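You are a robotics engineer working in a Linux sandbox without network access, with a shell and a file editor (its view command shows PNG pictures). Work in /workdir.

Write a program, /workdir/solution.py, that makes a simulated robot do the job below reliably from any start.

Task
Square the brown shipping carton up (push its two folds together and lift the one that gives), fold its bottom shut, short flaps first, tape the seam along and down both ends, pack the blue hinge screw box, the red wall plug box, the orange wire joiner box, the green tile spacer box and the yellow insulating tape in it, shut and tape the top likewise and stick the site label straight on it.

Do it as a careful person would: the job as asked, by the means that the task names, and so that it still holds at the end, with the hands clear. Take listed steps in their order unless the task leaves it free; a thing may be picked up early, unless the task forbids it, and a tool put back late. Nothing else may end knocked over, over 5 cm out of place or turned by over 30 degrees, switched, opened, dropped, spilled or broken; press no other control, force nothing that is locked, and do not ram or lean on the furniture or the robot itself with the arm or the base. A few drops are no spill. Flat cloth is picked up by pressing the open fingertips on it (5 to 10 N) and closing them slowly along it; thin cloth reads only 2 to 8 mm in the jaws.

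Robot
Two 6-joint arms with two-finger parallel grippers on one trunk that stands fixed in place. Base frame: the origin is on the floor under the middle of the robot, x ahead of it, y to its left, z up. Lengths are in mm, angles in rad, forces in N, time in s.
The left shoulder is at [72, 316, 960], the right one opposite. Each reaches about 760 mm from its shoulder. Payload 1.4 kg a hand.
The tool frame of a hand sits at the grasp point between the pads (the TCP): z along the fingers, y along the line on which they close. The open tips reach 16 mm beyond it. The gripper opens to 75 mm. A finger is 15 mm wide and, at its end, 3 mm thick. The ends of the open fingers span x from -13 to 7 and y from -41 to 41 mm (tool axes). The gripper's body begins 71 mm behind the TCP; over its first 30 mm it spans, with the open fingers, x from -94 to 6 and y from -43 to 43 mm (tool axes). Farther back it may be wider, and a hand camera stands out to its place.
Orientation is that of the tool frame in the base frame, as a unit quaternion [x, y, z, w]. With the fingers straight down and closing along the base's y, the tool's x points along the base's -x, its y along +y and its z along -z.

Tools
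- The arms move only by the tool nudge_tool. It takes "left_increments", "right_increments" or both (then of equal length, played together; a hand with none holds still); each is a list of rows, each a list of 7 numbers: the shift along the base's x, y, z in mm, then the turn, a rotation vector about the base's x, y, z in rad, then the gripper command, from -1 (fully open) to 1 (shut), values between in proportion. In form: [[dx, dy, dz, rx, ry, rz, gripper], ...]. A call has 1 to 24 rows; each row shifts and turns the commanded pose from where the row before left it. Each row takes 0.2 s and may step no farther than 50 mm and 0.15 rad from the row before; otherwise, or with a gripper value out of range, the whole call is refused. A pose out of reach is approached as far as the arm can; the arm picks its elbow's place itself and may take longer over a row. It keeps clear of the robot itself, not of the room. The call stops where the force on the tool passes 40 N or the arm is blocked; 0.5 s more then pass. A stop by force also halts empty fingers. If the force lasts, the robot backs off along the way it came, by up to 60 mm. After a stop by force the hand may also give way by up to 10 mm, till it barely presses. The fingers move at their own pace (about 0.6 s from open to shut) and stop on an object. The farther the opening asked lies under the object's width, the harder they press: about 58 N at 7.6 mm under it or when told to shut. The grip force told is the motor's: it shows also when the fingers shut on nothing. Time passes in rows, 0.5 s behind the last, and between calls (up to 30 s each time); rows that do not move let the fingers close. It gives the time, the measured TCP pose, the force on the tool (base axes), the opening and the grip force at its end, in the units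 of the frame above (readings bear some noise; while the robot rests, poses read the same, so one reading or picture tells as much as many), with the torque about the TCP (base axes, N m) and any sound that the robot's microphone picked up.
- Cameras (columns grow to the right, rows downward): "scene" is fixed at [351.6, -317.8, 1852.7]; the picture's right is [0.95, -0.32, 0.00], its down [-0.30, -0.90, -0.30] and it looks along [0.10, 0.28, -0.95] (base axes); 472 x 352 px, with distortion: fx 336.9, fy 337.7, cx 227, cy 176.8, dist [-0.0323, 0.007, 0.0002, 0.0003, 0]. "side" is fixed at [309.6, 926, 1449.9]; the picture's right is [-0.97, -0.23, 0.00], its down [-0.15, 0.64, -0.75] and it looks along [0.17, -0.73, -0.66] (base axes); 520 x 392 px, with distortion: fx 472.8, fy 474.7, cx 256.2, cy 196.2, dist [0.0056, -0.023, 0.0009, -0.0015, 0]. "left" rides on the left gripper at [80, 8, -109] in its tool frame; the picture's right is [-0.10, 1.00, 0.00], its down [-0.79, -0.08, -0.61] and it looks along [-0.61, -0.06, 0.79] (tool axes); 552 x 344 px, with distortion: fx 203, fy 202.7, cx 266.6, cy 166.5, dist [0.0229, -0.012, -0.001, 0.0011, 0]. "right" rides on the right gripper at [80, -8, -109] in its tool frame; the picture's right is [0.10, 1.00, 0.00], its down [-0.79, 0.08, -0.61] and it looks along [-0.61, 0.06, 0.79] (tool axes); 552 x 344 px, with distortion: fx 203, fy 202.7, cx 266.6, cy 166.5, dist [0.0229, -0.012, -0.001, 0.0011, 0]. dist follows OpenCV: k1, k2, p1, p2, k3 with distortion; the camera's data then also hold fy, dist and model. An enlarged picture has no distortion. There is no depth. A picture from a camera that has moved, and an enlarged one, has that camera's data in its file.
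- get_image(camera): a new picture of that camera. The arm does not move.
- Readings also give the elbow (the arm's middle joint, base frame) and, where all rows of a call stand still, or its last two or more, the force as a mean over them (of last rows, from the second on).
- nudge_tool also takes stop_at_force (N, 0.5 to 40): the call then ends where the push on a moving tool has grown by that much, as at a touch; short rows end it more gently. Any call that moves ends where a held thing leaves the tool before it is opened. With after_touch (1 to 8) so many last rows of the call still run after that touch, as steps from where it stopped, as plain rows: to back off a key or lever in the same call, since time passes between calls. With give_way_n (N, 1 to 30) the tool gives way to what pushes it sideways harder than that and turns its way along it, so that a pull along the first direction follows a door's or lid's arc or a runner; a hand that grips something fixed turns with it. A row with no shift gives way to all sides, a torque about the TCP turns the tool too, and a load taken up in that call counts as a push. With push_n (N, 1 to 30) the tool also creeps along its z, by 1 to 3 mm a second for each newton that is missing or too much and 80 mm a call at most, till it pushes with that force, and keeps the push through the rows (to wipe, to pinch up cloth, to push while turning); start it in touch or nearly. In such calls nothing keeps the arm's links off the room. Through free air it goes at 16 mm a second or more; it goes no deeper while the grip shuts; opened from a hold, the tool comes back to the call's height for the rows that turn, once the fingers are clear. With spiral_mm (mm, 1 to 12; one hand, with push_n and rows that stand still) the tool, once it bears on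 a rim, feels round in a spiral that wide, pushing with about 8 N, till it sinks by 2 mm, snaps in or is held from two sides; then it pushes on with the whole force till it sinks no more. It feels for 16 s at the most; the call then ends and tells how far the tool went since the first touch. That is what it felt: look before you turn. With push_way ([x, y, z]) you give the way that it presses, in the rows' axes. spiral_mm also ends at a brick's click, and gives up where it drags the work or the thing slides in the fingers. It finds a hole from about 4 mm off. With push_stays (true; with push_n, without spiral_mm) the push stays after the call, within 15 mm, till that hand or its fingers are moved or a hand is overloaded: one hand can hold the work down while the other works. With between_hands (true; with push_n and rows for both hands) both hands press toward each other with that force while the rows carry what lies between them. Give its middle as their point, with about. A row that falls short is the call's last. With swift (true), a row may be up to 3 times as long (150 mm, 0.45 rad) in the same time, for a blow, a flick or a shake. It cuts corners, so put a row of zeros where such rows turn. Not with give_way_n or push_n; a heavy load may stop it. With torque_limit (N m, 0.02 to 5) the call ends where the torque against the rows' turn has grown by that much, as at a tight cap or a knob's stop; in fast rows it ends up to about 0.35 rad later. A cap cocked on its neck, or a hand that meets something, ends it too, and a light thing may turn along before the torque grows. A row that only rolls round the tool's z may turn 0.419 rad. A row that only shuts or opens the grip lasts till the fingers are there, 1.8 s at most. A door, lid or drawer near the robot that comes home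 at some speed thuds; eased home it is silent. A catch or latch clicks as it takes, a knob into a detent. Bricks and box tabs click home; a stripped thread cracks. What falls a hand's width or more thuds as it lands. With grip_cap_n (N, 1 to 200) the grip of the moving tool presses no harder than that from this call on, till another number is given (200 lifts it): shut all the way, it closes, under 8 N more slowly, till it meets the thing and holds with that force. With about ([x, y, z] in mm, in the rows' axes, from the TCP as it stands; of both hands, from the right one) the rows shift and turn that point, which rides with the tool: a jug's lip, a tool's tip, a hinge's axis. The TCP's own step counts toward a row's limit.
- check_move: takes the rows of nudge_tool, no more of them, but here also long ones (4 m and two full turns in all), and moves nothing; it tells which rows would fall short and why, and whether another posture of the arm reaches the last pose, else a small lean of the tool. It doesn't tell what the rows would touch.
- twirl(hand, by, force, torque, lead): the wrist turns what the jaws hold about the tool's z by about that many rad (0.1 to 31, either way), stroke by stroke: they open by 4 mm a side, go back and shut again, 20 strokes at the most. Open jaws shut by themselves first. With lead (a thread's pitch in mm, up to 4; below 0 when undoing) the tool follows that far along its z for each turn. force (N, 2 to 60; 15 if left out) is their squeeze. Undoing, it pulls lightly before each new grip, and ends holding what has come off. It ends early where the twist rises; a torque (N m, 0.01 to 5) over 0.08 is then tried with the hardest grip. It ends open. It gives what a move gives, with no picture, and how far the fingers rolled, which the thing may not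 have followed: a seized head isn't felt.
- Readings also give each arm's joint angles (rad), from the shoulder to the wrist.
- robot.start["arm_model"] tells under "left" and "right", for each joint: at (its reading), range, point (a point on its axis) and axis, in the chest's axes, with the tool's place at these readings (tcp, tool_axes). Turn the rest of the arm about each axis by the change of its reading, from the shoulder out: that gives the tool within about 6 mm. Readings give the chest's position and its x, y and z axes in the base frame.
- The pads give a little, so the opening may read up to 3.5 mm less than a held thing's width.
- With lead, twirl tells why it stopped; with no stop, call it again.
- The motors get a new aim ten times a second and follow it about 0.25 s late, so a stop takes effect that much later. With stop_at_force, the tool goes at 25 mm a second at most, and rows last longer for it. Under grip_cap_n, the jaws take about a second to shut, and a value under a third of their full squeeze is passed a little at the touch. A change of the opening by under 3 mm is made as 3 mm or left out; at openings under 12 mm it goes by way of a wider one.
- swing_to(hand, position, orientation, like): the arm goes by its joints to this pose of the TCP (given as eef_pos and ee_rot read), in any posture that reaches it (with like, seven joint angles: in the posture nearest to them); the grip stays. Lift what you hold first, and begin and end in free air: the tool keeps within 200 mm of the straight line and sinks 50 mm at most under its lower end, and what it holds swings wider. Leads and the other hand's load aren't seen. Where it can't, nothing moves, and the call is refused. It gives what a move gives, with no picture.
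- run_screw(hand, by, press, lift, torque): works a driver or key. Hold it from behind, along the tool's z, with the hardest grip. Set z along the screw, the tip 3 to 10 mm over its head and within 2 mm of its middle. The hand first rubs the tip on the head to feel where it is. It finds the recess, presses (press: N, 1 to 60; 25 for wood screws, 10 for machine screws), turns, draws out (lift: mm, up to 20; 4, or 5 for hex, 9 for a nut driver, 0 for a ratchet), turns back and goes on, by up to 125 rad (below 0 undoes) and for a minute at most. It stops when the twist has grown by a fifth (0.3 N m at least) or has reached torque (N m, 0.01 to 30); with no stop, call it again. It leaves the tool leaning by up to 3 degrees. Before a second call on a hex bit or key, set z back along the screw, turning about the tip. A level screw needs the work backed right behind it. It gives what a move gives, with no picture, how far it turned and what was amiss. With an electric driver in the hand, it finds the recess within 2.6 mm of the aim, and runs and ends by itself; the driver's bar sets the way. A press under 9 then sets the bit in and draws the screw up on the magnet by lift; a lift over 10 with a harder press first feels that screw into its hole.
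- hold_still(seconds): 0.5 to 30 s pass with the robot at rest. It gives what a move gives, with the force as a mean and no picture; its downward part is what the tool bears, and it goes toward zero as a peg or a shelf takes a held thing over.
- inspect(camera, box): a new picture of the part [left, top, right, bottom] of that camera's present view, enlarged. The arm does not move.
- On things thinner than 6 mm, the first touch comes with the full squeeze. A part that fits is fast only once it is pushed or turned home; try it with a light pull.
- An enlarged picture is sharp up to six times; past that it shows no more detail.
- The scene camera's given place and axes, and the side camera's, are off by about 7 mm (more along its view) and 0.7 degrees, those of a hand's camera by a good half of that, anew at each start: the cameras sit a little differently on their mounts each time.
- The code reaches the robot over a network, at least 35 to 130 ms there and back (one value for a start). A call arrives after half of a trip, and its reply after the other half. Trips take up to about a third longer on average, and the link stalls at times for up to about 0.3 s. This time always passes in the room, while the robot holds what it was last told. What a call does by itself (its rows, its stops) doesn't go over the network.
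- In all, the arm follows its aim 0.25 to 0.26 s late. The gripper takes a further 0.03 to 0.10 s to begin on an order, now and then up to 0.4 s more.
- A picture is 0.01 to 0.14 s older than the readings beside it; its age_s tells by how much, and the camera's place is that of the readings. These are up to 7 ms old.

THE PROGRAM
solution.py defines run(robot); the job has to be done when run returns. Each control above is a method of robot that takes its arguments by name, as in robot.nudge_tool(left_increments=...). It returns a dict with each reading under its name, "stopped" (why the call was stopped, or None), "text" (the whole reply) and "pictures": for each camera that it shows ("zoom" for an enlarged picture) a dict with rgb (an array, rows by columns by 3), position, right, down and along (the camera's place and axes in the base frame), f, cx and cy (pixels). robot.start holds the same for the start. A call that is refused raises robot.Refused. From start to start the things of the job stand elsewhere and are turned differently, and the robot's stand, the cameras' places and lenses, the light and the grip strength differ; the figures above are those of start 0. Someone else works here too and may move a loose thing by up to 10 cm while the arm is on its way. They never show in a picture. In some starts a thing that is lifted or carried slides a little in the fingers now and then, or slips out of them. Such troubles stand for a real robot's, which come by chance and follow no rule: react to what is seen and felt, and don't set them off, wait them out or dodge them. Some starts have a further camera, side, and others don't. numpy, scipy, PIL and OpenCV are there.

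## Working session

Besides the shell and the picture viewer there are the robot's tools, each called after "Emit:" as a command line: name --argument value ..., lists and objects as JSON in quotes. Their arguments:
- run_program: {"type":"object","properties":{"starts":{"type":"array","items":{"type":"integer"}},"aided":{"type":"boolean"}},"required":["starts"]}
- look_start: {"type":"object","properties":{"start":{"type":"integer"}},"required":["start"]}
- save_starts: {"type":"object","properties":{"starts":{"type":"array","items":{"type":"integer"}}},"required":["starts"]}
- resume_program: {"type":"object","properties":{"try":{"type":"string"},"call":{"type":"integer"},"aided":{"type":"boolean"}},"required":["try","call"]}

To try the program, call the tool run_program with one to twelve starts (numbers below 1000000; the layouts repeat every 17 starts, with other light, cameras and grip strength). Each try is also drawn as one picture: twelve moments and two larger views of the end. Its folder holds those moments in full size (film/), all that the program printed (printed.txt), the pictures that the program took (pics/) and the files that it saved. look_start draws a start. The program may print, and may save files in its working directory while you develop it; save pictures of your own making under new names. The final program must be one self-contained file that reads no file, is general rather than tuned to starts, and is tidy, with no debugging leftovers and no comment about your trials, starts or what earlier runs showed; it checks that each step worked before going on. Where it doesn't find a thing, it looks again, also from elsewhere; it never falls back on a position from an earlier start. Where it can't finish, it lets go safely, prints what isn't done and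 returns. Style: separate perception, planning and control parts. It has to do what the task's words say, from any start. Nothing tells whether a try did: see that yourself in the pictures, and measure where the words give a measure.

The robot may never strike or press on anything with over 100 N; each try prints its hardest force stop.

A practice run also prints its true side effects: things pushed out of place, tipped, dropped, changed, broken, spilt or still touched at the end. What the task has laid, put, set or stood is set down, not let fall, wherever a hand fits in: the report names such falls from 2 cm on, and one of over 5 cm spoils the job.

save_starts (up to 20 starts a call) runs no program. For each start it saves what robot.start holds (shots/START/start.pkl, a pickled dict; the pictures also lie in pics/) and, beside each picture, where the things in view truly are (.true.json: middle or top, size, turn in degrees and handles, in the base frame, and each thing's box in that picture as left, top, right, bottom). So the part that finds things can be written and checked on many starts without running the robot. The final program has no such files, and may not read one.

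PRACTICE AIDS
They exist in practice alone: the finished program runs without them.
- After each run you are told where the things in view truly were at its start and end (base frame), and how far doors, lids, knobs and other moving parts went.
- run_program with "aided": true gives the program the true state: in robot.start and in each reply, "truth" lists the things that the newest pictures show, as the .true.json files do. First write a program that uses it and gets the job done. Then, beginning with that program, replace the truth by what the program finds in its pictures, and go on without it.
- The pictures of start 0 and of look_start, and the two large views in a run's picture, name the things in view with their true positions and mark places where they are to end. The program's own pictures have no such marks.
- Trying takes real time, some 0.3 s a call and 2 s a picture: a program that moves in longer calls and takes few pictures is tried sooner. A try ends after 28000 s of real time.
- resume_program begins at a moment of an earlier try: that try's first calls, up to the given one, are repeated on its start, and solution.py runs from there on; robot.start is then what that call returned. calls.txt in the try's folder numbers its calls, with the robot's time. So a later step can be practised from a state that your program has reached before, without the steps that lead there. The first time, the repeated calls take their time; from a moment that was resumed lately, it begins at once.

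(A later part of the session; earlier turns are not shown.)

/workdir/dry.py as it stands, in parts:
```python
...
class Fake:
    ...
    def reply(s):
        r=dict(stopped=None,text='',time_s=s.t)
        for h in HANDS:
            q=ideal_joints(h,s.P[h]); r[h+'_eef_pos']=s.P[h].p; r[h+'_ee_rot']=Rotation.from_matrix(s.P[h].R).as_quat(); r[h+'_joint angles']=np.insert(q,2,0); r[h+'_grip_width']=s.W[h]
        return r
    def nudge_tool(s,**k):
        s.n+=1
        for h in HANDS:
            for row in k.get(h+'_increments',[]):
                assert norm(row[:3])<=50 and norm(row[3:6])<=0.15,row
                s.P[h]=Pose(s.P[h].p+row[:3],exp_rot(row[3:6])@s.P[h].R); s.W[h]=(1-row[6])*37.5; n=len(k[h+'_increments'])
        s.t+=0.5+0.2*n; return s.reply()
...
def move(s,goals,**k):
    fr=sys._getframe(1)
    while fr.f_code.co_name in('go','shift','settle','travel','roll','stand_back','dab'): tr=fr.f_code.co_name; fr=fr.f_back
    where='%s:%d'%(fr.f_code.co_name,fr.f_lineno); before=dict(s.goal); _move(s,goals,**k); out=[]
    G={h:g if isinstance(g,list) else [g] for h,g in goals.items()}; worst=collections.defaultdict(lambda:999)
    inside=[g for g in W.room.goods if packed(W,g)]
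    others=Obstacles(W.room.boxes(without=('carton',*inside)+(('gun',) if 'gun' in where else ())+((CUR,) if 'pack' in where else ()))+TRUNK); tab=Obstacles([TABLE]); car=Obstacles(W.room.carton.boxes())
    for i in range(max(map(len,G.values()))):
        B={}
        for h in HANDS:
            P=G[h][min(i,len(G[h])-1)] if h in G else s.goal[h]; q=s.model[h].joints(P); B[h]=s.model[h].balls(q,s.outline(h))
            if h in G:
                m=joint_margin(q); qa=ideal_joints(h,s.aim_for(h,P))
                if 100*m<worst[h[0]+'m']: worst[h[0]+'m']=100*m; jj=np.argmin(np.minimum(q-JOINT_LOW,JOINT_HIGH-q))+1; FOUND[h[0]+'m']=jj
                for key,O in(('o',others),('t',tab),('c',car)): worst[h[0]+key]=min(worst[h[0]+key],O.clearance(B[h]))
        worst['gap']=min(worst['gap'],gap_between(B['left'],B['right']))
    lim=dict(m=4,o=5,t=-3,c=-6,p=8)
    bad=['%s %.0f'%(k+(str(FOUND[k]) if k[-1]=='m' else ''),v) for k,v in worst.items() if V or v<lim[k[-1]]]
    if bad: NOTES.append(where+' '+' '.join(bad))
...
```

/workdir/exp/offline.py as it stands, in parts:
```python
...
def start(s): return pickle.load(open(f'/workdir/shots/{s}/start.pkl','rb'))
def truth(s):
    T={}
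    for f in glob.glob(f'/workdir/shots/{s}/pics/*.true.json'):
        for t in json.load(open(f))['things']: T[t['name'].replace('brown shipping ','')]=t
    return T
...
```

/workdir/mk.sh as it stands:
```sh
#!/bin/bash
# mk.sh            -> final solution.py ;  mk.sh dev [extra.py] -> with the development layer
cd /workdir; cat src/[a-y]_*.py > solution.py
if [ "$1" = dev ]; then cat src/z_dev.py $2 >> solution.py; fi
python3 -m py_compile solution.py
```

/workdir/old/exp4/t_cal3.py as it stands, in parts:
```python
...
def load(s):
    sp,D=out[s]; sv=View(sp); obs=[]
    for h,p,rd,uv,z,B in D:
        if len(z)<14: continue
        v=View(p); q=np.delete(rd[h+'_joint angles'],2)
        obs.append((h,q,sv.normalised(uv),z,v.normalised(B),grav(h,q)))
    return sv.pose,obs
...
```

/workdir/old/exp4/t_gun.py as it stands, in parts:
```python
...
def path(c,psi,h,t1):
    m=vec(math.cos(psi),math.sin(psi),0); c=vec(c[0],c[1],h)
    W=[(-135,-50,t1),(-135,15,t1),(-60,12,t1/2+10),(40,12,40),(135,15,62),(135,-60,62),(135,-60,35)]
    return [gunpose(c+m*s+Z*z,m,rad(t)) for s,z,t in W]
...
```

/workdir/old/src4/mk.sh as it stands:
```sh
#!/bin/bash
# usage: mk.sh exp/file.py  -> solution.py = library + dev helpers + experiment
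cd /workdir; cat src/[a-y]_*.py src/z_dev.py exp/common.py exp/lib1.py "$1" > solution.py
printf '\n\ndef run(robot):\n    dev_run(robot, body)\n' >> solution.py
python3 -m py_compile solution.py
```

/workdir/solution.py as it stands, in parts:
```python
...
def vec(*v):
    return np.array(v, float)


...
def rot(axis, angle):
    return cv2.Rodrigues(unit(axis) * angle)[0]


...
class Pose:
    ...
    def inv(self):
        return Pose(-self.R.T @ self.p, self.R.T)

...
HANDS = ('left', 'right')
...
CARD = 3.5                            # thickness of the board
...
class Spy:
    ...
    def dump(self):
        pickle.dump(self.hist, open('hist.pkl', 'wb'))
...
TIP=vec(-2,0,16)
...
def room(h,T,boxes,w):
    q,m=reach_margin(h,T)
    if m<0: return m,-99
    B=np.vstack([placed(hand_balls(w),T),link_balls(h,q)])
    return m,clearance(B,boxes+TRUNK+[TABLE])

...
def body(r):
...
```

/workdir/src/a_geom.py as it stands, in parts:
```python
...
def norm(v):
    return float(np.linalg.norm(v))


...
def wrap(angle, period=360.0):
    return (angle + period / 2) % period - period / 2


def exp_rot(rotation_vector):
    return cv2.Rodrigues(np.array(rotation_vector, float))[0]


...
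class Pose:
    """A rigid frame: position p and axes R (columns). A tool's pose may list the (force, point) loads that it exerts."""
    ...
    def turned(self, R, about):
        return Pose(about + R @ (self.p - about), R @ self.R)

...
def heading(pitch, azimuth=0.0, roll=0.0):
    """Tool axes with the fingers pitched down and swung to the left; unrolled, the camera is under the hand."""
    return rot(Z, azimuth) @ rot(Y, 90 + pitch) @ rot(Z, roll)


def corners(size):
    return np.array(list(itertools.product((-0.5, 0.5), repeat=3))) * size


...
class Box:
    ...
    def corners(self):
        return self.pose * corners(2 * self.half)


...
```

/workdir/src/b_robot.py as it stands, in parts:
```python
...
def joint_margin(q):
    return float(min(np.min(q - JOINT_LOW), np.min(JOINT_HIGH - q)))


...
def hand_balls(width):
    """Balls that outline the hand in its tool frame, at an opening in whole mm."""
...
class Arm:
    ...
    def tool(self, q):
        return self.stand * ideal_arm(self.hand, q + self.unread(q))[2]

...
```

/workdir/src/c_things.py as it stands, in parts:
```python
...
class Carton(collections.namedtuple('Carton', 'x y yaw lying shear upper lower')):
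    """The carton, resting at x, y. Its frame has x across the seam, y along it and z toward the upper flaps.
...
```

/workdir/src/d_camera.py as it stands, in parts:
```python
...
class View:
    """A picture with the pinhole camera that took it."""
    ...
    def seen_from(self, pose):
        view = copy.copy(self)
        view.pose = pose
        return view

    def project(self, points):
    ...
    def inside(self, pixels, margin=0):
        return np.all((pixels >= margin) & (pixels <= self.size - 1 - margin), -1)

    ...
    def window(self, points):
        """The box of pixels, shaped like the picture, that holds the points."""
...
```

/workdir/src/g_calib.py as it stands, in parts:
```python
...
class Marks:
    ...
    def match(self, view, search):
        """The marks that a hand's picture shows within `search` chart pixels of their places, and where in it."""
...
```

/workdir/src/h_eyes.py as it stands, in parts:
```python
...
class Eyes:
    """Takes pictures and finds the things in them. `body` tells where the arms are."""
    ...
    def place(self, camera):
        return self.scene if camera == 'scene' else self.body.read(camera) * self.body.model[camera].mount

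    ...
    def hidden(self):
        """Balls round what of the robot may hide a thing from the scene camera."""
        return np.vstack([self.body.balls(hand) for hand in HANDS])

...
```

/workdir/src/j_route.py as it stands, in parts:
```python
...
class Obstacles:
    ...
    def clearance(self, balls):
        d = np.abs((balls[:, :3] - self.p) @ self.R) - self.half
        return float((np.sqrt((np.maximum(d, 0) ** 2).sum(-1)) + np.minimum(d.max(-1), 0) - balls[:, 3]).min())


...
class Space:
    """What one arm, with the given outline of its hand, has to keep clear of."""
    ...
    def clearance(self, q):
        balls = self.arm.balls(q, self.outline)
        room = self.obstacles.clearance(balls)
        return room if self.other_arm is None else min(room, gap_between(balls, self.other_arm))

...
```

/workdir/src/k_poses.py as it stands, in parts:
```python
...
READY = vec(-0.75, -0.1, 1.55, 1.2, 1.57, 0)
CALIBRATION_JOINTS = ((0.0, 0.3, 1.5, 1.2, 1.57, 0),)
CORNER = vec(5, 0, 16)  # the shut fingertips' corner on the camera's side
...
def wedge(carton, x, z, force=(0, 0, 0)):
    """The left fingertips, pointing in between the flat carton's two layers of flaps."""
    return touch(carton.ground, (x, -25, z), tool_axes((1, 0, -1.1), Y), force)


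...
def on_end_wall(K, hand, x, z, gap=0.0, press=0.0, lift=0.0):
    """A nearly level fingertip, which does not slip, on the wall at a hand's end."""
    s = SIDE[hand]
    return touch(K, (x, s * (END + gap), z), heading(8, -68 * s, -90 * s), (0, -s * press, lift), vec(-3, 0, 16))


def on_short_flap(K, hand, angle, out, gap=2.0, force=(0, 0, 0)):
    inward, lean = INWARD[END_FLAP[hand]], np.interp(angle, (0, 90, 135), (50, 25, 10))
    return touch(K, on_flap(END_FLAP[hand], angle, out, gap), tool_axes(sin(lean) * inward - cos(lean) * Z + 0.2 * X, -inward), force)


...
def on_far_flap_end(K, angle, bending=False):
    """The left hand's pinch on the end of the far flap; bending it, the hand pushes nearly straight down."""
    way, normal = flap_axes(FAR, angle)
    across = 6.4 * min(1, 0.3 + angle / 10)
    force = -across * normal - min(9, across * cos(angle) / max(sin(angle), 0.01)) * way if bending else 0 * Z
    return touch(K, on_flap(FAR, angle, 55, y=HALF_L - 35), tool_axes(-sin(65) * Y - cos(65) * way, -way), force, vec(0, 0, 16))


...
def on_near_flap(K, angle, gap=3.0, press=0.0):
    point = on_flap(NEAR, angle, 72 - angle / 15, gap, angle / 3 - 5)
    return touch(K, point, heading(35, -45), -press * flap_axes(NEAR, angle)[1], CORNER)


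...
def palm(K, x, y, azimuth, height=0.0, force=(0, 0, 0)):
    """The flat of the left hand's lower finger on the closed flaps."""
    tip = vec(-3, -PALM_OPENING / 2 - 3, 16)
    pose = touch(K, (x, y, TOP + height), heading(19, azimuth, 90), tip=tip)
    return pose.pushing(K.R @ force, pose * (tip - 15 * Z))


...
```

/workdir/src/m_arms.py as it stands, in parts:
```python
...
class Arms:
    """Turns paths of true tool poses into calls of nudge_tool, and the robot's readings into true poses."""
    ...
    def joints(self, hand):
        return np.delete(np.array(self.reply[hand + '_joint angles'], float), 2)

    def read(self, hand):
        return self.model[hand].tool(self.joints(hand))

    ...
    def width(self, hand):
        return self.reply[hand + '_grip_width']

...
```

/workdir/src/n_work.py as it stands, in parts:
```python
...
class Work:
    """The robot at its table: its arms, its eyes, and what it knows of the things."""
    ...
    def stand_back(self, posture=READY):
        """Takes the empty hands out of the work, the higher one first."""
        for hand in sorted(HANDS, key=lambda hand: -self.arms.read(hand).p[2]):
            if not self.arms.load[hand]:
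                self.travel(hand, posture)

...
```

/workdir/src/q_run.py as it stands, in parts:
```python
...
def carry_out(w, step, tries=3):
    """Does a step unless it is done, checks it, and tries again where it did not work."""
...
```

```bash
cd /workdir; cat > exp/design_cal.py <<'E'
exec(open('/workdir/exp/offline.py').read())
rng=np.random.default_rng(0)
h='left'; lens=View(start(8)['pictures'][h]); S=Space(Arm(h),hand_balls(75),UNKNOWN_ROOM)
def model(x):
    e=x*ARM_DOUBT; return Arm(h,e[:6],e[6:9],e[9:12],MOUNT[h].turned(exp_rot(e[12:]),TIP))
M0=model(np.zeros(15)); Ms=[model(d*0.1) for d in np.eye(15)]
G=np.array([[x,y,740] for x in range(260,640,25) for y in range(-300,480,25)],float)
C=[]
while len(C)<500:
    R=heading(rng.uniform(35,110),rng.uniform(-110,30))@rot(Z,rng.uniform(-180,180))
    T=Pose((rng.uniform(300,520),rng.uniform(-20,420),rng.uniform(865,990)),R); q=M0.joints(T)
    if joint_margin(q)<0.15 or S.clearance(q)<25: continue
    cam=M0.tool(q)*M0.mount; v=lens.seen_from(cam); px=v.project(G)
    ok=v.inside(px,25)&((G-cam.p)@cam.R[:,2]>30)&(np.linalg.norm(G-cam.p,axis=1)<2.0*(cam.p[2]-740))&(px[:,1]<215)
    if ok.sum()<110: continue
    P=G[ok]; J=np.column_stack([((lens.seen_from(m.tool(q)*m.mount).project(P)-px[ok])*10).ravel() for m in Ms])
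    I=J.T@J*20/len(P)
    # unmodelled joint noise
    Jq=np.column_stack([((lens.seen_from(M0.tool(q+d*1e-3)*M0.mount).project(P)-px[ok])*s).ravel() for d,s in zip(np.eye(6),(1,1.5,1.5,3,3,3))])
    B=J.T@Jq*20/len(P); I=I-B@np.linalg.solve(np.eye(6)+Jq.T@Jq*20/len(P),B.T)
    C.append((q,I,T,ok.sum()))
K=Carton(440,-15,0,False,0,UP,UP).pose
work=[on_end_wall(K,h,0,0),palm(K,38,85,-45),on_near_flap(K,45),on_far_flap_end(K,20),on_short_flap(K,h,45,70),wedge(Carton(480,0,0,True,FLAT,UP,UP),-140,5),Pose((440,-60,780),heading(80,-90)),Pose((500,300,770),heading(90))]
Jw=[np.column_stack([(m.tool(M0.joints(T))*TIP-T*TIP)*10 for m in Ms]) for T in work]
def cost(I): Cv=np.linalg.inv(np.eye(15)+I); return np.sqrt(np.mean([np.trace(J@Cv@J.T) for J in Jw]))
for N in (4,6,8):
    sel=[]
    for it in range(3*N):
        if len(sel)==N: sel.pop(0)
        I=sum((C[i][1] for i in sel),np.zeros((15,15))); sel.append(min((i for i in range(len(C)) if i not in sel),key=lambda i:cost(I+C[i][1])))
    print(N,cost(0*I),cost(sum(C[i][1] for i in sel)))
    best=min(itertools.permutations(sel),key=lambda p:sum(np.abs(a-b).max() for a,b in zip([PARKED]+[C[i][0] for i in p],[C[i][0] for i in p]+[PARKED])))
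    for i in best: print('  ',tuple(C[i][0].round(2).tolist()),C[i][2].p,C[i][2].R[:,2].round(1),C[i][3])
E
python3 exp/design_cal.py
```

```text
4 18.317295632484797 1.6135815925013433
   (0.54, -0.22, 2.79, -0.29, 1.66, -1.88) [379.9 178.2 902.8] [ 0.7 -0.3 -0.6] 209
   (0.81, 0.66, 1.38, 1.03, 1.51, -1.85) [403.3  -6.7 870.6] [ 0.  -0.1 -1. ] 206
   (0.72, 0.9, 1.01, 1.35, 1.53, 0.38) [356.4  12.  867.2] [-0.1  0.1 -1. ] 243
   (-0.86, 0.46, 1.86, 1.18, 0.79, -0.49) [306.3 419.5 895. ] [ 0.4 -0.7 -0.7] 126
6 18.317295632484797 1.374752915084791
   (-0.46, 0.4, 2.04, 0.77, 0.91, 1.79) [415.6 319.3 879.4] [ 0.2 -0.6 -0.8] 191
   (0.72, 0.9, 1.01, 1.35, 1.53, 0.38) [356.4  12.  867.2] [-0.1  0.1 -1. ] 243
   (0.69, 0.87, 1.0, 1.25, 1.59, 0.33) [395.7  15.3 877.4] [ 0.  0. -1.] 275
   (0.82, 0.19, 2.36, -0.29, 1.53, -1.87) [399.1  -5.6 910.6] [ 0.5 -0.6 -0.6] 195
   (0.54, -0.22, 2.79, -0.29, 1.66, -1.88) [379.9 178.2 902.8] [ 0.7 -0.3 -0.6] 209
   (-0.86, 0.46, 1.86, 1.18, 0.79, -0.49) [306.3 419.5 895. ] [ 0.4 -0.7 -0.7] 126
8 18.317295632484797 1.2299579244629628
   (-0.46, 0.4, 2.04, 0.77, 0.91, 1.79) [415.6 319.3 879.4] [ 0.2 -0.6 -0.8] 191
   (0.72, 0.9, 1.01, 1.35, 1.53, 0.38) [356.4  12.  867.2] [-0.1  0.1 -1. ] 243
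   (0.69, 0.87, 1.0, 1.25, 1.59, 0.33) [395.7  15.3 877.4] [ 0.  0. -1.] 275
   (0.63, 0.98, 0.8, 1.32, 1.46, -1.27) [474.   29.8 874.7] [-0.  -0.1 -1. ] 220
   (0.99, -0.06, 2.28, 0.71, 2.13, -1.87) [326.2 128.6 939.7] [ 0.6  0.1 -0.8] 337
   (0.82, 0.19, 2.36, -0.29, 1.53, -1.87) [399.1  -5.6 910.6] [ 0.5 -0.6 -0.6] 195
   (0.67, 0.27, 2.31, -0.28, 1.71, -1.82) [457.5  69.9 891.9] [ 0.7 -0.3 -0.7] 174
   (-0.86, 0.46, 1.86, 1.18, 0.79, -0.49) [306.3 419.5 895. ] [ 0.4 -0.7 -0.7] 126
```

```bash
cd /workdir; python3 - <<'E'
import pickle,glob,json
H=pickle.load(open('/workdir/runs/056_start8/hist.pkl','rb'))
for e in H[-14:]:
    r=e[3]; print(e[0],e[1],len(r.get('truth',[])),[k for k in r if not k.startswith(('left_','right_'))])
e=[e for e in H if len(e)==4 and e[1]=='nudge_tool'][-1]; print(e[3]['text']); print(e[3].keys())
names=set()
for f in glob.glob('runs/05*/hist.pkl'):
    for e in pickle.load(open(f,'rb')):
        if len(e)==4:
            for t in e[3].get('truth',[]):
                if t['name'] not in names: names.add(t['name']); print(t) if 'flap' not in t['name'] and 'wall' not in t['name'] else print(t['name'])
E
cat runs/056_start8/printed.txt | head; ls runs/056_start8 runs/056_start8/pics | head -40; du -sh runs; df -h /workdir | tail -1
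```

```text
336 inspect 16 ['stopped', 'text', '4.09 times; it has an f, cx and cy of its own', 'truth']
337 nudge_tool 16 ['stopped', 'text', 'time_s', "right joints allow a turn about the tool's z of", 'chest position', 'chest axes', 'truth']
338 inspect 16 ['stopped', 'text', '4.09 times; it has an f, cx and cy of its own', 'truth']
339 nudge_tool 16 ['stopped', 'text', 'time_s', "right joints allow a turn about the tool's z of", 'chest position', 'chest axes', 'truth']
340 inspect 16 ['stopped', 'text', '4.09 times; it has an f, cx and cy of its own', 'truth']
341 nudge_tool 16 ['stopped', 'text', 'time_s', "left joints allow a turn about the tool's z of", 'chest position', 'chest axes', 'truth']
342 nudge_tool 16 ['stopped', 'text', 'time_s', "left joints allow a turn about the tool's z of", 'chest position', 'chest axes', 'truth']
343 inspect 16 ['stopped', 'text', '4.09 times; it has an f, cx and cy of its own', 'truth']
344 nudge_tool 16 ['stopped', 'text', 'time_s', "left joints allow a turn about the tool's z of", 'chest position', 'chest axes', 'truth']
345 inspect 16 ['stopped', 'text', '4.09 times; it has an f, cx and cy of its own', 'truth']
346 nudge_tool 16 ['stopped', 'text', 'time_s', "left joints allow a turn about the tool's z of", 'chest position', 'chest axes', 'truth']
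347 inspect 16 ['stopped', 'text', '4.09 times; it has an f, cx and cy of its own', 'truth']
348 nudge_tool 16 ['stopped', 'text', 'time_s', "left joints allow a turn about the tool's z of", 'chest position', 'chest axes', 'truth']
349 inspect 16 ['stopped', 'text', '4.09 times; it has an f, cx and cy of its own', 'truth']
time_s: 464.9
left_eef_pos: [430.9, 28.5, 1019.2]
left_ee_rot: [0.438, 0.837, -0.151, 0.292]
left_wrist_force: [-0.7, -0.5, -2.1]
left_torque: [-0.04, 0.0, 0.04]
left_grip_width: 0.0
left_grip_force: 33.9
left_joint angles: [0.576, 0.309, 0.0, 1.403, 0.794, 1.335, -0.311]
left_elbow: [144.0, 244.9, 1211.8]
right_eef_pos: [356.7, -148.5, 970.5]
right_ee_rot: [0.042, 0.821, 0.569, 0.023]
right_wrist_force: [-0.2, -0.5, -0.4]
right_torque: [-0.02, 0.0, -0.03]
right_grip_width: 14.4
right_grip_force: 0.0
right_joint angles: [-0.023, 0.262, 0.0, 2.016, 0.686, 0.365, 0.199]
right_elbow: [148.0, -302.0, 1215.1]
left joints allow a turn about the tool's z of: [1.745, -2.443]
chest position: [0.1, -0.0, 960.1]
chest axes: [[1.0, 0.0, 0.0], [0.0, 1.0, 0.0], [0.0, 0.0, 1.0]]
dict_keys(['stopped', 'text', 'time_s', 'left_eef_pos', 'left_ee_rot', 'left_wrist_force', 'left_torque', 'left_grip_width', 'left_grip_force', 'left_joint angles', 'left_elbow', 'right_eef_pos', 'right_ee_rot', 'right_wrist_force', 'right_torque', 'right_grip_width', 'right_grip_force', 'right_joint angles', 'right_elbow', "left joints allow a turn about the tool's z of", 'chest position', 'chest axes', 'truth'])
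{'name': 'brown shipping carton', 'centre': [470.0, 0.0, 742.0], 'size': [240.0, 101.0, 4.0], 'yaw': -90.0, 'tilt': 0, 'foot_top_z': [740.0, 743.0]}
{'name': 'blue hinge screw box', 'centre': [334.0, 324.0, 759.0], 'size': [90.0, 52.0, 38.0], 'yaw': 128.0, 'tilt': 0, 'foot_top_z': [740.0, 778.0]}
{'name': 'brown shipping carton inside', 'top': [425.0, 0.0, 828.0], 'size': [228.0, 158.0], 'yaw': -90.0}
red wall plug box
{'name': 'orange wire joiner box', 'centre': [647.0, 234.0, 758.0], 'size': [75.0, 48.0, 36.0], 'yaw': 154.0, 'tilt': 0, 'foot_top_z': [740.0, 776.0]}
{'name': 'green tile spacer box', 'centre': [455.0, 246.0, 757.0], 'size': [85.0, 54.0, 34.0], 'yaw': -9.0, 'tilt': 0, 'foot_top_z': [740.0, 774.0]}
{'name': 'yellow insulating tape', 'centre': [480.0, 332.0, 749.0], 'size': [56.0, 56.0, 19.0], 'yaw': 23.0, 'tilt': 0, 'foot_top_z': [740.0, 759.0]}
{'name': 'site label', 'centre': [390.0, -515.0, 815.0], 'size': [76.0, 114.0, 0.0], 'yaw': -90.0, 'tilt': 0, 'foot_top_z': [814.0, 816.0]}
brown shipping carton back bottom flap
brown shipping carton front bottom flap
brown shipping carton back wall
brown shipping carton left bottom flap
brown shipping carton left wall
brown shipping carton back top flap
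brown shipping carton right top flap
brown shipping carton left top flap
{'name': 'red tape gun', 'centre': [494.0, -391.0, 769.0], 'size': [307.0, 125.0, 58.0], 'yaw': 2.0, 'tilt': 0, 'foot_top_z': [740.0, 798.0], 'handles': [[401.0, -412.0, 769.0]]}
brown shipping carton front top flap
{'name': 'label feeder', 'centre': [416.0, -515.0, 777.0], 'size': [120.0, 118.0, 75.0], 'yaw': -90.0, 'tilt': 0, 'foot_top_z': [740.0, 815.0]}
brown shipping carton right wall
brown shipping carton right bottom flap
{'name': 'carton leaflet', 'centre': [708.0, -149.0, 873.0], 'size': [420.0, 193.0, 265.0], 'yaw': -90.0, 'tilt': 0, 'foot_top_z': [740.0, 1005.0]}
runs/056_start8:
calls.txt
film
film.png
hist.pkl
log.txt
pics
printed.txt
s001_a_side.pkl
s001_a_side.png
s002_over_side.pkl
s002_over_side.png
s003_z55_side.pkl
s003_z55_side.png
s004_z38_side.pkl
s004_z38_side.png
s005_z20_side.pkl
s005_z20_side.png
s006_down_side.pkl
s006_down_side.png
s007_hold_side.pkl
s007_hold_side.png
s008_open_side.pkl
s008_open_side.png
s009_out_side.pkl
s009_out_side.png
s010_out_side.pkl
s010_out_side.png
s011_out_side.pkl
s011_out_side.png
s012_out_side.pkl
s012_out_side.png
s013_away_side.pkl
s013_away_side.png
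s014_p-12_side.pkl
s014_p-12_side.png
s015_p-30_side.pkl
s015_p-30_side.png
s016_p-48_side.pkl
s016_p-48_side.png
1.1G	runs
/dev/vda        252G  2.9G   79G   4% /
```

```bash
cd /workdir; python3 - <<'E'
s=open('src/k_poses.py').read()
s=s.replace("CALIBRATION_JOINTS = ((0.0, 0.3, 1.5, 1.2, 1.57, 0),)","""CALIBRATION_JOINTS = ((-0.46, 0.4, 2.04, 0.77, 0.91, 1.79), (0.0, 0.45, 1.3, 1.25, 1.57, 0.6), (0.72, 0.9, 1.01, 1.35, 1.53, 0.38),
                      (0.63, 0.98, 0.8, 1.32, 1.46, -1.27), (0.82, 0.19, 2.36, -0.29, 1.53, -1.87),
                      (0.54, -0.22, 2.79, -0.29, 1.66, -1.88), (-0.86, 0.46, 1.86, 1.18, 0.79, -0.49))""")
open('src/k_poses.py','w').write(s)
E
cat > src/z_dev.py <<'E'


# ---- development layer (never part of the final program) ----
import glob, io, os, pickle, sys, time, traceback
np.set_printoptions(precision=0, suppress=True, linewidth=220)
_LOG = open('log.txt', 'w')
LAST_STEP, SNAP, SNAP_CAMS, ASSIST, FORCE = 99, None, ('side',), set(), set()
def log(*a):
    print(*a, file=_LOG); _LOG.flush()
def fmt(v, k=0): return '(' + ' '.join('%.*f' % (k, x) for x in v) + ')'
def cfmt(c): return 'none' if c is None else '%s%s y%.1f s%.0f %s' % ('L' if c.lying else 'S', fmt(c[:2]), c.yaw, c.shear, fmt(c.upper))
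def where():
    fr = sys._getframe(2)
    while fr.f_back and (fr.f_code.co_name in ('go', 'shift', 'settle', 'travel', 'roll', 'stand_back', 'dab', 'move', 'play', 'grip', 'picture', 'chart', 'call', '<listcomp>', '<dictcomp>') or fr.f_code.co_name.startswith('_')):
        last = fr.f_code.co_name; fr = fr.f_back
    return '%s:%d' % (fr.f_code.co_name, fr.f_lineno - fr.f_code.co_firstlineno)
def true_carton(T, top):
    f = T.get('carton')
    if not f: return None
    walls = sorted((t for k, t in T.items() if k.endswith(' wall')), key=lambda t: -t['n'])
    now = 2 if not walls else walls[0]['now'] if 'back' not in walls[0]['name'] else 180 - walls[0]['now']
    shear, yaw, lying = (90 - now if top else now - 90), wrap(f['yaw'] + 90, 180), f['tilt'] < 45 or f['tilt'] > 135
    if lying: d = vec(0, -2 * INNER_W * sin(shear) if top else 0, 0)
    else: d = vec(INNER_W * cos(shear) + CARD / 2, INNER_W * sin(shear), 0) * (-1 if top else 1)
    p = f['centre'] + rot(Z, yaw) @ d
    names = ('back', 'front', 'left', 'right') if top else ('front', 'back', 'left', 'right')
    upper = tuple(T.get('carton %s %s flap' % (n, 'top' if top else 'bottom'), {}).get('now', 0) for n in names)
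    return Carton(p[0], p[1], yaw, lying, FLAT if shear < -85 else shear, upper, FOLDED if top else UP)

class Spy:
    def __init__(self, robot):
        self._r = robot; self.start = robot.start; self.Refused = robot.Refused
        self.n = self.moved_at = 0; self.truth = {}; self.w = None; self.shown = ''; self.hist = []; self.busy = False
        self._take(robot.start)
    def _take(self, r):
        for t in r.get('truth', []): self.truth[t['name'].replace('brown shipping ', '')] = dict(t, n=self.n)
    def top(self):
        T = self.truth
        return bool(self.w and self.w.room.carton and self.w.room.carton.lower == FOLDED)
    def carton(self, top=None): return true_carton(self.truth, self.top() if top is None else top)
    def __getattr__(self, name):
        f = getattr(self._r, name)
        def call(**kw):
            r = f(**kw); self.n += 1; self._take(r); at = where()
            self.hist.append((self.n, name, at, kw, {k: v for k, v in r.items() if k != 'pictures'}))
            if name == 'nudge_tool':
                self.moved_at = self.n; A = self.w.arms; s = ''
                extra = [l for l in r['text'].split('\n') if not l.startswith(('left_', 'right_', 'chest', 'time_s')) and 'joints allow' not in l]
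                for h in HANDS:
                    if h + '_increments' in kw:
                        P = A.model[h].tool(np.delete(np.array(r[h + '_joint angles'], float), 2))
                        s += ' %s%s e%s F%s w%.1f' % (h[0].upper(), fmt(P * TIP), fmt(P * TIP - A.goal[h] * TIP), fmt(r[h + '_wrist_force']), r[h + '_grip_width'])
                c = self.carton(); t = self.truth.get('carton')
                c = c and cfmt(c) + (' tilt%d' % t['tilt'] if t['tilt'] not in (0, 90, 180) else '')
                log('#%d %s%s%s' % (self.n, at, s, ' | ' + c if c and c != self.shown else ''), *extra); self.shown = c
            return r
        return call
    def snap(self, name, cam='side', at=None, size=520):
        if cam not in self.start['pictures'] and cam not in self.cams: cam = 'scene'
        if cam in HANDS: p = self.get_image(camera=cam)['pictures'][cam]; v = View(p, self.w.eyes.place(cam))
        else:
            at = vec(*self.w.room.carton[:2], 850) if at is None else at
            p = self.inspect(camera=cam, box=View(self.cams[cam]).window(corners((size * .6,) * 3) + at))['pictures']['zoom']
            v = View(p, self.w.eyes.scene if cam == 'scene' else None)
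        cv2.imwrite('s%04d_%s_%s.png' % (self.n, name.replace(':', '-'), cam), p['rgb'][..., ::-1])
        return v

def _dump(obj, name):
    class P(pickle.Pickler):
        def persistent_id(self, o):
            if o is SPY: return 'robot'
            if isinstance(o, type) and globals().get(o.__name__) is o: return o.__name__
    import copyreg
    def enc(o):
        if o is SPY: return ('@robot',)
        if isinstance(o, tuple) and hasattr(o, '_fields'): return ('@nt', type(o).__name__, [enc(x) for x in o])
        if isinstance(o, tuple): return ('@t', [enc(x) for x in o])
        if isinstance(o, list): return [enc(x) for x in o]
        if isinstance(o, dict): return ('@d', [(enc(k), enc(v)) for k, v in o.items()])
        if globals().get(type(o).__name__) is type(o):
            if id(o) in memo: return ('@ref', id(o))
            memo[id(o)] = o
            return ('@o', type(o).__name__, id(o), {k: enc(v) for k, v in o.__dict__.items()})
        return o
    memo = {}
    pickle.dump(enc(obj), open(name, 'wb'))
def _load(name, robot=None):
    memo = {}
    def dec(o):
        if isinstance(o, list): return [dec(x) for x in o]
        if not isinstance(o, tuple): return o
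        if o[0] == '@robot': return robot
        if o[0] == '@nt': return globals()[o[1]](*dec(o[2]))
        if o[0] == '@t': return tuple(dec(o[1]))
        if o[0] == '@d': return {dec(k): dec(v) for k, v in o[1]}
        if o[0] == '@ref': return memo[o[1]]
        x = memo[o[2]] = object.__new__(globals()[o[1]]); x.__dict__.update({k: dec(v) for k, v in o[3].items()}); return x
    return dec(pickle.load(open(name, 'rb')))
def _key(r): return '%.1f_%d' % (r['time_s'], round(1000 * sum(abs(x) for h in HANDS for x in r[h + '_joint angles'])))

_picture = Eyes.picture
def _pic(self, camera, points=None):
    v = _picture(self, camera, points)
    _dump(dict(view=v, truth=SPY.truth, balls=self.hidden(), tools={h: self.body.read(h) for h in HANDS}, room=SPY.w.room, guesses=SPY.w.guesses,
               widths={h: self.body.width(h) for h in HANDS}), 'p%04d_%s_%s.pkl' % (SPY.n, where().split(':')[0], camera))
    return v
Eyes.picture = _pic
_carton = Eyes.carton
def _see_carton(self, guesses, *a, **k):
    try: c = _carton(self, guesses, *a, **k)
    except Trouble:
        if 'carton' not in ASSIST: raise
        c = None
    t = SPY.carton(c.lower == FOLDED if c else guesses[0].lower == FOLDED)
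    log('   SEEN', cfmt(c), ' TRUE', cfmt(t))
    if t and c and (norm(np.subtract(c[:2], t[:2])) > 7 or abs(c.yaw - t.yaw) > 2.5 or abs(c.shear - t.shear) > 4 or np.abs(np.subtract(c.upper, t.upper)).max() > 9 or c.lying != t.lying):
        log('   !! carton seen wrongly'); c = None if 'carton' in ASSIST else c
    return c or t
Eyes.carton = _see_carton
_move = Arms.move
def _moved(self, goals, **k):
    try: _move(self, goals, **k)
    finally:
        at = where()
        if SNAP and re.search(SNAP, at):
            for cam in SNAP_CAMS: SPY.snap(at, cam)
Arms.move = _moved
_require = require
def require(c, why):
    if not c: log('   !! TROUBLE at', where(), why)
    _require(c, why)
def report_things(w):
    T = SPY.truth; s = []
    for g, p in w.room.goods.items():
        t = T.get(g.name)
        if t: s.append('%s %s %.0f' % (g.name[:3], fmt(p.p - t['centre']), wrap(p.yaw - t['yaw'], 180)))
    t = T.get('red tape gun')
    if t and w.room.gun: s.append('gun %s %.1f' % (fmt((w.room.gun * vec(90, 17, 0)) - t['centre']), wrap(w.room.gun.yaw - t['yaw'])))
    t = T.get('site label')
    if t and w.room.feeder: s.append('label %s %.1f' % (fmt(w.room.feeder.p - t['centre']), wrap(w.room.feeder.yaw - t['yaw'] - 90)))
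    log('   THINGS', ', '.join(s), '| carton', cfmt(w.room.carton), 'TRUE', cfmt(SPY.carton()), '| board', w.room.board and fmt(w.room.board.p))
def after_step(w, i):
    if i == 0: report_things(w)
def before_all(w): pass
def _traced(i, step):
    def act(w):
        _dump((i, SPY.moved_at, w, SPY.truth, SPY.cams), 'ck_%s.pkl' % _key(w.arms.reply))
        log('== %d %s (resume at %d, t=%.0f)' % (i, step.name, SPY.moved_at, w.arms.reply['time_s']))
        try: step.act(w)
        except Trouble as e: log('   !! step failed:', e); SPY.snap('fail', 'side'); raise
        after_step(w, i)
    return step._replace(act=act)
def run(robot):
    global SPY
    SPY = Spy(robot); first = 0; t0 = time.process_time()
    found = sorted(glob.glob('/workdir/runs/*/ck_%s.pkl' % _key(robot.start)), key=os.path.getmtime) if robot.start['time_s'] > 0.5 else []
    if found:
        first, SPY.n, w, T, SPY.cams = _load(found[0], SPY); SPY.truth = dict(T, **SPY.truth); SPY.moved_at = SPY.n; log('resumed from', found[0])
    else:
        w = Work(SPY); SPY.cams = {k: v for k, v in robot.start['pictures'].items() if k not in HANDS}
    SPY.w = w; i = first
    try:
        before_all(w)
        for i, step in enumerate(STEPS):
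            if first <= i <= LAST_STEP:
                if i in FORCE or (found and i == first): FORCE.discard(i); once = [False]; step = step._replace(done=lambda w, d=step.done, once=once: once.pop() if once else d(w))
                carry_out(w, _traced(i, step))
        w.stand_back(); _dump((min(LAST_STEP, i) + 1, SPY.moved_at, w, SPY.truth, SPY.cams), 'ck_%s.pkl' % _key(w.arms.reply))
        log('== end (resume at %d)' % SPY.moved_at); print('reached the end, cpu %.0f' % (time.process_time() - t0))
    except Trouble as e:
        log('GAVE UP', e); print('gave up at', i, STEPS[i].name, e)
    except Exception:
        log(traceback.format_exc()); print(traceback.format_exc().splitlines()[-1])
    pickle.dump(SPY.hist, open('hist.pkl', 'wb'))
E
cat > lg <<'E'
#!/usr/bin/env python3
"""lg [run|-] [first step] [last step] [regex]: the log of a run"""
import sys,glob,re,os
a=sys.argv[1:]+[None]*4
runs=sorted(glob.glob('/workdir/runs/*'),key=lambda s:(int(os.path.basename(s).split('_')[0]),s))
if a[0] in(None,'-'): a[0]=os.path.basename(runs[-1]).split('_')[0]
n,_,st=a[0].partition('_')
for r in runs:
    b=os.path.basename(r)
    if int(b.split('_')[0])!=int(n) or (st and b.split('start')[1]!=st): continue
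    print('#####',b); step=-1; lo=int(a[1] or -1); hi=int(a[2] or (a[1] if a[1] else 99))
    for l in open(r+'/log.txt'):
        m=re.match(r'== (\d+)',l)
        if m: step=int(m.group(1))
        if lo<=step<=hi and re.search(a[3] or '',l): print(l.rstrip().replace('-0 ','0 ').replace('-0)','0)'))
E
cat > cfg.sh <<'E'
#!/bin/bash
# cfg.sh 'python lines' : build the dev program with these settings
cd /workdir; echo -e "$1" > exp/cfg.py; ./mk.sh dev exp/cfg.py
E
chmod +x cfg.sh lg; ./cfg.sh "LAST_STEP=10; ASSIST={'carton'}"; python3 - <<'E'
exec(open('/workdir/exp/offline.py').read())
S=Space(Arm('left'),hand_balls(75),UNKNOWN_ROOM)
for q in CALIBRATION_JOINTS: print(Arm('left').tool(vec(*q)).p,S.clearance(vec(*q)))
E
```

```text
[416.  319.6 879. ] 28.66636652605223
[447.7 273.5 972.9] 63.991164059481775
[356.6  13.1 866.9] 24.82924287008916
[472.6  30.7 872.6] 31.201047588539495
[396.8  -5.3 906.5] 40.24078386571341
[378.5 177.2 902.4] 36.61602691675455
[305.8 419.5 895. ] 29.73191444090571
```

Emit:
run_program --starts '[8,0,6,3]' --aided true

```text
start 8: the program ran to its end; ended at 385 s after 147 calls; force stops 0; side effects: none; picture: runs/060_start8/film.png
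truly, at the start (base frame, mm): brown shipping carton middle [470.0, 0.0, 742.0], turned -90.0 degrees; blue hinge screw box middle [334.0, 324.0, 759.0], turned 128.0 degrees; brown shipping carton inside top [425.0, 0.0, 828.0], turned -90.0 degrees; red wall plug box middle [338.0, 191.0, 760.0], turned 36.0 degrees; orange wire joiner box middle [647.0, 234.0, 758.0], turned 154.0 degrees; green tile spacer box middle [455.0, 246.0, 757.0], turned -9.0 degrees; yellow insulating tape middle [480.0, 332.0, 749.0], turned 23.0 degrees; site label middle [390.0, -515.0, 815.0], turned -90.0 degrees; brown shipping carton back bottom flap middle [376.0, -170.0, 752.0], turned to 0.0 degrees (shut 90.0, open 0.0); brown shipping carton front bottom flap middle [376.0, 0.0, 742.0], turned to 0.0 degrees (shut 90.0, open 0.0); brown shipping carton back wall middle [470.0, -170.0, 752.0], turned to 178.0 degrees (shut 90.0, open 0.0); brown shipping carton left bottom flap middle [380.0, 35.0, 749.0], turned to 0.0 degrees (shut 90.0, open 0.0); brown shipping carton left wall middle [470.0, 35.0, 749.0], turned to 2.0 degrees (shut 90.0, open 0.0); brown shipping carton back top flap middle [564.0, -170.0, 752.0], turned to 0.0 degrees (shut 90.0, open 0.0); brown shipping carton right top flap middle [560.0, -205.0, 745.0], turned to -0.0 degrees (shut 90.0, open 0.0); brown shipping carton left top flap middle [560.0, 35.0, 749.0], turned to 0.0 degrees (shut 90.0, open 0.0)
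truly, at the end (base frame, mm): brown shipping carton middle [353.0, -10.0, 876.0], turned -91.0 degrees; blue hinge screw box middle [334.0, 324.0, 759.0], turned 128.0 degrees; brown shipping carton inside top [440.0, -12.0, 921.0], turned -91.0 degrees; red wall plug box middle [333.0, 199.0, 760.0], turned 34.0 degrees; orange wire joiner box middle [647.0, 234.0, 758.0], turned 154.0 degrees; green tile spacer box middle [455.0, 246.0, 757.0], turned -9.0 degrees; yellow insulating tape middle [480.0, 332.0, 749.0], turned 23.0 degrees; site label middle [390.0, -515.0, 815.0], turned -90.0 degrees; label feeder middle [416.0, -515.0, 777.0], turned -90.0 degrees; red tape gun middle [494.0, -391.0, 769.0], turned 2.0 degrees; brown shipping carton right wall middle [438.0, -136.0, 876.0], turned to 88.0 degrees (shut 90.0, open 0.0)
truly, parts that move: brown shipping carton back bottom flap turns from 90 (shut) to 0 (open) degrees: 0 at the start, -1.7 to 90.3 on the way, 52.9 at the end; brown shipping carton front bottom flap turns from 90 (shut) to 0 (open) degrees: 0 at the start, -1.8 to 85.8 on the way, 44.1 at the end; brown shipping carton back wall turns from 90 (shut) to 0 (open) degrees: 178 at the start, 45 to 178 on the way, 92 at the end; brown shipping carton left bottom flap turns from 90 (shut) to 0 (open) degrees: 0 at the start, -0.4 to 93.6 on the way, 88.6 at the end; brown shipping carton left wall turns from 90 (shut) to 0 (open) degrees: 2 at the start, 2 to 89.6 on the way, 88 at the end; brown shipping carton back top flap turns from 90 (shut) to 0 (open) degrees: 0 at the start, -1.2 to 6.7 on the way, 1.4 at the end; brown shipping carton right top flap turns from 90 (shut) to 0 (open) degrees: -0 at the start, -0 to -0 on the way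, 0 at the end; brown shipping carton left top flap turns from 90 (shut) to 0 (open) degrees: 0 at the start, 0 to 0.3 on the way, 0.3 at the end
reached the end, cpu 29

start 0: the program ran to its end; ended at 276 s after 121 calls; force stops 1, the hardest at 40 N; side effects: none; picture: runs/060_start0/film.png
truly, at the start (base frame, mm): brown shipping carton middle [520.0, 100.0, 742.0], turned -90.0 degrees; blue hinge screw box middle [398.0, 312.0, 759.0], turned 68.0 degrees; brown shipping carton inside top [475.0, 100.0, 828.0], turned -90.0 degrees; red wall plug box middle [418.0, 500.0, 760.0], turned -6.0 degrees; orange wire joiner box middle [703.0, 355.0, 758.0], turned -160.0 degrees; green tile spacer box middle [525.0, 311.0, 757.0], turned -90.0 degrees; yellow insulating tape middle [632.0, 482.0, 749.0], turned -110.0 degrees; site label middle [440.0, -415.0, 815.0], turned -90.0 degrees; brown shipping carton back bottom flap middle [426.0, -70.0, 752.0], turned to 0.0 degrees (shut 90.0, open 0.0); brown shipping carton right bottom flap middle [430.0, -105.0, 745.0], turned to -0.0 degrees (shut 90.0, open 0.0); brown shipping carton front bottom flap middle [426.0, 100.0, 742.0], turned to 0.0 degrees (shut 90.0, open 0.0); brown shipping carton left bottom flap middle [430.0, 135.0, 749.0], turned to 0.0 degrees (shut 90.0, open 0.0); brown shipping carton back wall middle [520.0, -70.0, 752.0], turned to 178.0 degrees (shut 90.0, open 0.0); brown shipping carton left wall middle [520.0, 135.0, 749.0], turned to 2.0 degrees (shut 90.0, open 0.0); brown shipping carton back top flap middle [614.0, -70.0, 752.0], turned to 0.0 degrees (shut 90.0, open 0.0); brown shipping carton front top flap middle [614.0, 100.0, 742.0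], turned to 0.0 degrees (shut 90.0, open 0.0)
truly, at the end (base frame, mm): brown shipping carton middle [380.0, 28.0, 876.0], turned -89.0 degrees; blue hinge screw box middle [398.0, 312.0, 759.0], turned 68.0 degrees; brown shipping carton inside top [467.0, 29.0, 921.0], turned -89.0 degrees; red wall plug box middle [418.0, 500.0, 760.0], turned -6.0 degrees; orange wire joiner box middle [703.0, 355.0, 758.0], turned -160.0 degrees; green tile spacer box middle [525.0, 311.0, 757.0], turned -90.0 degrees; yellow insulating tape middle [632.0, 482.0, 749.0], turned -110.0 degrees; site label middle [440.0, -415.0, 815.0], turned -90.0 degrees; label feeder middle [466.0, -415.0, 777.0], turned -90.0 degrees; brown shipping carton right bottom flap middle [459.0, -133.0, 966.0], turned to -0.0 degrees (shut 90.0, open 0.0); brown shipping carton left bottom flap middle [457.0, 110.0, 966.0], turned to 1.4 degrees (shut 90.0, open 0.0)
truly, parts that move: brown shipping carton back bottom flap turns from 90 (shut) to 0 (open) degrees: 0 at the start, -1.5 to 2.6 on the way, 0.9 at the end; brown shipping carton right bottom flap turns from 90 (shut) to 0 (open) degrees: -0 at the start, -0 to -0 on the way, -0 at the end; brown shipping carton front bottom flap turns from 90 (shut) to 0 (open) degrees: 0 at the start, -0.1 to 1.1 on the way, 1 at the end; brown shipping carton left bottom flap turns from 90 (shut) to 0 (open) degrees: 0 at the start, 0 to 2.1 on the way, 1.4 at the end; brown shipping carton back wall turns from 90 (shut) to 0 (open) degrees: 178 at the start, 45 to 178 on the way, 117.8 at the end; brown shipping carton left wall turns from 90 (shut) to 0 (open) degrees: 2 at the start, 2 to 80.6 on the way, 62.2 at the end; brown shipping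 carton back top flap turns from 90 (shut) to 0 (open) degrees: 0 at the start, -0.7 to 0.1 on the way, -0.7 at the end; brown shipping carton front top flap turns from 90 (shut) to 0 (open) degrees: 0 at the start, 0 to 2.1 on the way, 2.1 at the end
gave up at 4 setting the carton in place the right hand does not reach there

start 6: the program ran to its end; ended at 445 s after 176 calls; force stops 0; side effects: none; picture: runs/060_start6/film.png
truly, at the start (base frame, mm): brown shipping carton middle [381.0, 43.0, 742.0], turned -83.0 degrees; blue hinge screw box middle [375.0, 400.0, 759.0], turned -103.0 degrees; brown shipping carton inside top [337.0, 38.0, 828.0], turned -83.0 degrees; red wall plug box middle [339.0, 281.0, 760.0], turned -111.0 degrees; orange wire joiner box middle [573.0, 176.0, 758.0], turned 96.0 degrees; green tile spacer box middle [454.0, 230.0, 757.0], turned 12.0 degrees; yellow insulating tape middle [524.0, 382.0, 749.0], turned 116.0 degrees; site label middle [334.0, -505.0, 815.0], turned -113.0 degrees; brown shipping carton back bottom flap middle [308.0, -137.0, 752.0], turned to 0.0 degrees (shut 90.0, open 0.0); brown shipping carton front bottom flap middle [288.0, 32.0, 742.0], turned to 0.0 degrees (shut 90.0, open 0.0); brown shipping carton left bottom flap middle [288.0, 67.0, 749.0], turned to 0.0 degrees (shut 90.0, open 0.0); brown shipping carton back wall middle [401.0, -126.0, 752.0], turned to 178.0 degrees (shut 90.0, open 0.0); brown shipping carton left wall middle [377.0, 78.0, 749.0], turned to 2.0 degrees (shut 90.0, open 0.0); brown shipping carton back top flap middle [495.0, -114.0, 752.0], turned to 0.0 degrees (shut 90.0, open 0.0); brown shipping carton front top flap middle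 [474.0, 54.0, 742.0], turned to 0.0 degrees (shut 90.0, open 0.0); brown shipping carton left top flap middle [466.0, 89.0, 749.0], turned to 0.0 degrees (shut 90.0, open 0.0)
truly, at the end (base frame, mm): brown shipping carton middle [348.0, -12.0, 876.0], turned -91.0 degrees; blue hinge screw box middle [375.0, 400.0, 759.0], turned -103.0 degrees; brown shipping carton inside top [434.0, -14.0, 921.0], turned -91.0 degrees; red wall plug box middle [339.0, 281.0, 760.0], turned -111.0 degrees; orange wire joiner box middle [600.0, 222.0, 758.0], turned 145.0 degrees; green tile spacer box middle [454.0, 230.0, 757.0], turned 12.0 degrees; yellow insulating tape middle [524.0, 382.0, 749.0], turned 116.0 degrees; site label middle [334.0, -505.0, 815.0], turned -113.0 degrees; label feeder middle [358.0, -515.0, 777.0], turned -113.0 degrees; red tape gun middle [452.0, -363.0, 769.0], turned -11.0 degrees; brown shipping carton right wall middle [432.0, -139.0, 876.0], turned to 88.0 degrees (shut 90.0, open 0.0)
truly, parts that move: brown shipping carton back bottom flap turns from 90 (shut) to 0 (open) degrees: 0 at the start, -1.3 to 90.3 on the way, 53 at the end; brown shipping carton front bottom flap turns from 90 (shut) to 0 (open) degrees: 0 at the start, -1.9 to 82.7 on the way, 42.3 at the end; brown shipping carton left bottom flap turns from 90 (shut) to 0 (open) degrees: 0 at the start, -0.7 to 90 on the way, 88.6 at the end; brown shipping carton back wall turns from 90 (shut) to 0 (open) degrees: 178 at the start, 45 to 178 on the way, 92 at the end; brown shipping carton left wall turns from 90 (shut) to 0 (open) degrees: 2 at the start, 2 to 89.1 on the way, 88 at the end; brown shipping carton back top flap turns from 90 (shut) to 0 (open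) degrees: 0 at the start, -0.9 to 6.5 on the way, 2.8 at the end; brown shipping carton front top flap turns from 90 (shut) to 0 (open) degrees: 0 at the start, 0 to 3.6 on the way, 1.7 at the end; brown shipping carton left top flap turns from 90 (shut) to 0 (open) degrees: 0 at the start, 0 to 1.3 on the way, 1.2 at the end
reached the end, cpu 34

start 3: the program ran to its end; ended at 292 s after 123 calls; force stops 0; side effects: none; picture: runs/060_start3/film.png
truly, at the start (base frame, mm): brown shipping carton middle [405.0, -25.0, 742.0], turned -73.0 degrees; blue hinge screw box middle [632.0, 261.0, 759.0], turned 175.0 degrees; brown shipping carton inside top [362.0, -38.0, 828.0], turned -73.0 degrees; red wall plug box middle [317.0, 290.0, 760.0], turned 79.0 degrees; orange wire joiner box middle [415.0, 285.0, 758.0], turned -32.0 degrees; green tile spacer box middle [428.0, 180.0, 757.0], turned 72.0 degrees; yellow insulating tape middle [676.0, 352.0, 749.0], turned 29.0 degrees; site label middle [512.0, -556.0, 815.0], turned -129.0 degrees; brown shipping carton left wall middle [395.0, 9.0, 749.0], turned to 2.0 degrees (shut 90.0, open 0.0); brown shipping carton left top flap middle [481.0, 35.0, 749.0], turned to 0.0 degrees (shut 90.0, open 0.0); brown shipping carton left bottom flap middle [309.0, -18.0, 749.0], turned to 0.0 degrees (shut 90.0, open 0.0); brown shipping carton front top flap middle [495.0, 3.0, 742.0], turned to 0.0 degrees (shut 90.0, open 0.0); brown shipping carton right bottom flap middle [380.0, -247.0, 745.0], turned to -0.0 degrees (shut 90.0, open 0.0); brown shipping carton front bottom flap middle [315.0, -53.0, 742.0], turned to 0.0 degrees (shut 90.0, open 0.0); brown shipping carton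 back bottom flap middle [366.0, -215.0, 752.0], turned to 0.0 degrees (shut 90.0, open 0.0); red tape gun middle [530.0, -385.0, 769.0], turned 10.0 degrees
truly, at the end (base frame, mm): brown shipping carton middle [335.0, -82.0, 876.0], turned -42.0 degrees; blue hinge screw box middle [632.0, 261.0, 759.0], turned 175.0 degrees; brown shipping carton inside top [393.0, -17.0, 921.0], turned -42.0 degrees; red wall plug box middle [317.0, 290.0, 760.0], turned 79.0 degrees; orange wire joiner box middle [415.0, 285.0, 758.0], turned -32.0 degrees; green tile spacer box middle [424.0, 202.0, 757.0], turned 75.0 degrees; yellow insulating tape middle [676.0, 352.0, 749.0], turned 29.0 degrees; site label middle [512.0, -556.0, 815.0], turned -129.0 degrees; label feeder middle [532.0, -572.0, 777.0], turned -129.0 degrees; red tape gun middle [530.0, -385.0, 769.0], turned 9.0 degrees; brown shipping carton front bottom flap middle [334.0, -82.0, 970.0], turned to -1.5 degrees (shut 90.0, open 0.0); brown shipping carton right bottom flap middle [507.0, -141.0, 966.0], turned to 0.6 degrees (shut 90.0, open 0.0)
truly, parts that move: brown shipping carton left wall turns from 90 (shut) to 0 (open) degrees: 2 at the start, 2 to 88.3 on the way, 57.1 at the end; brown shipping carton left top flap turns from 90 (shut) to 0 (open) degrees: 0 at the start, 0 to 0 on the way, -0 at the end; brown shipping carton left bottom flap turns from 90 (shut) to 0 (open) degrees: 0 at the start, -0.7 to 6.4 on the way, 1.4 at the end; brown shipping carton front top flap turns from 90 (shut) to 0 (open) degrees: 0 at the start, 0 to 0.9 on the way, 0.9 at the end; brown shipping carton right bottom flap turns from 90 (shut) to 0 (open) degrees: -0 at the start, -0 to 0.8 on the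 way, 0.6 at the end; brown shipping carton front bottom flap turns from 90 (shut) to 0 (open) degrees: 0 at the start, -4.3 to 0 on the way, -1.5 at the end; brown shipping carton back bottom flap turns from 90 (shut) to 0 (open) degrees: 0 at the start, -1.1 to 1 on the way, 1 at the end; brown shipping carton back wall turns from 90 (shut) to 0 (open) degrees: 178 at the start, 45 to 178 on the way, 122.9 at the end
gave up at 5 folding the bottom's left flap the right hand does not reach there
```

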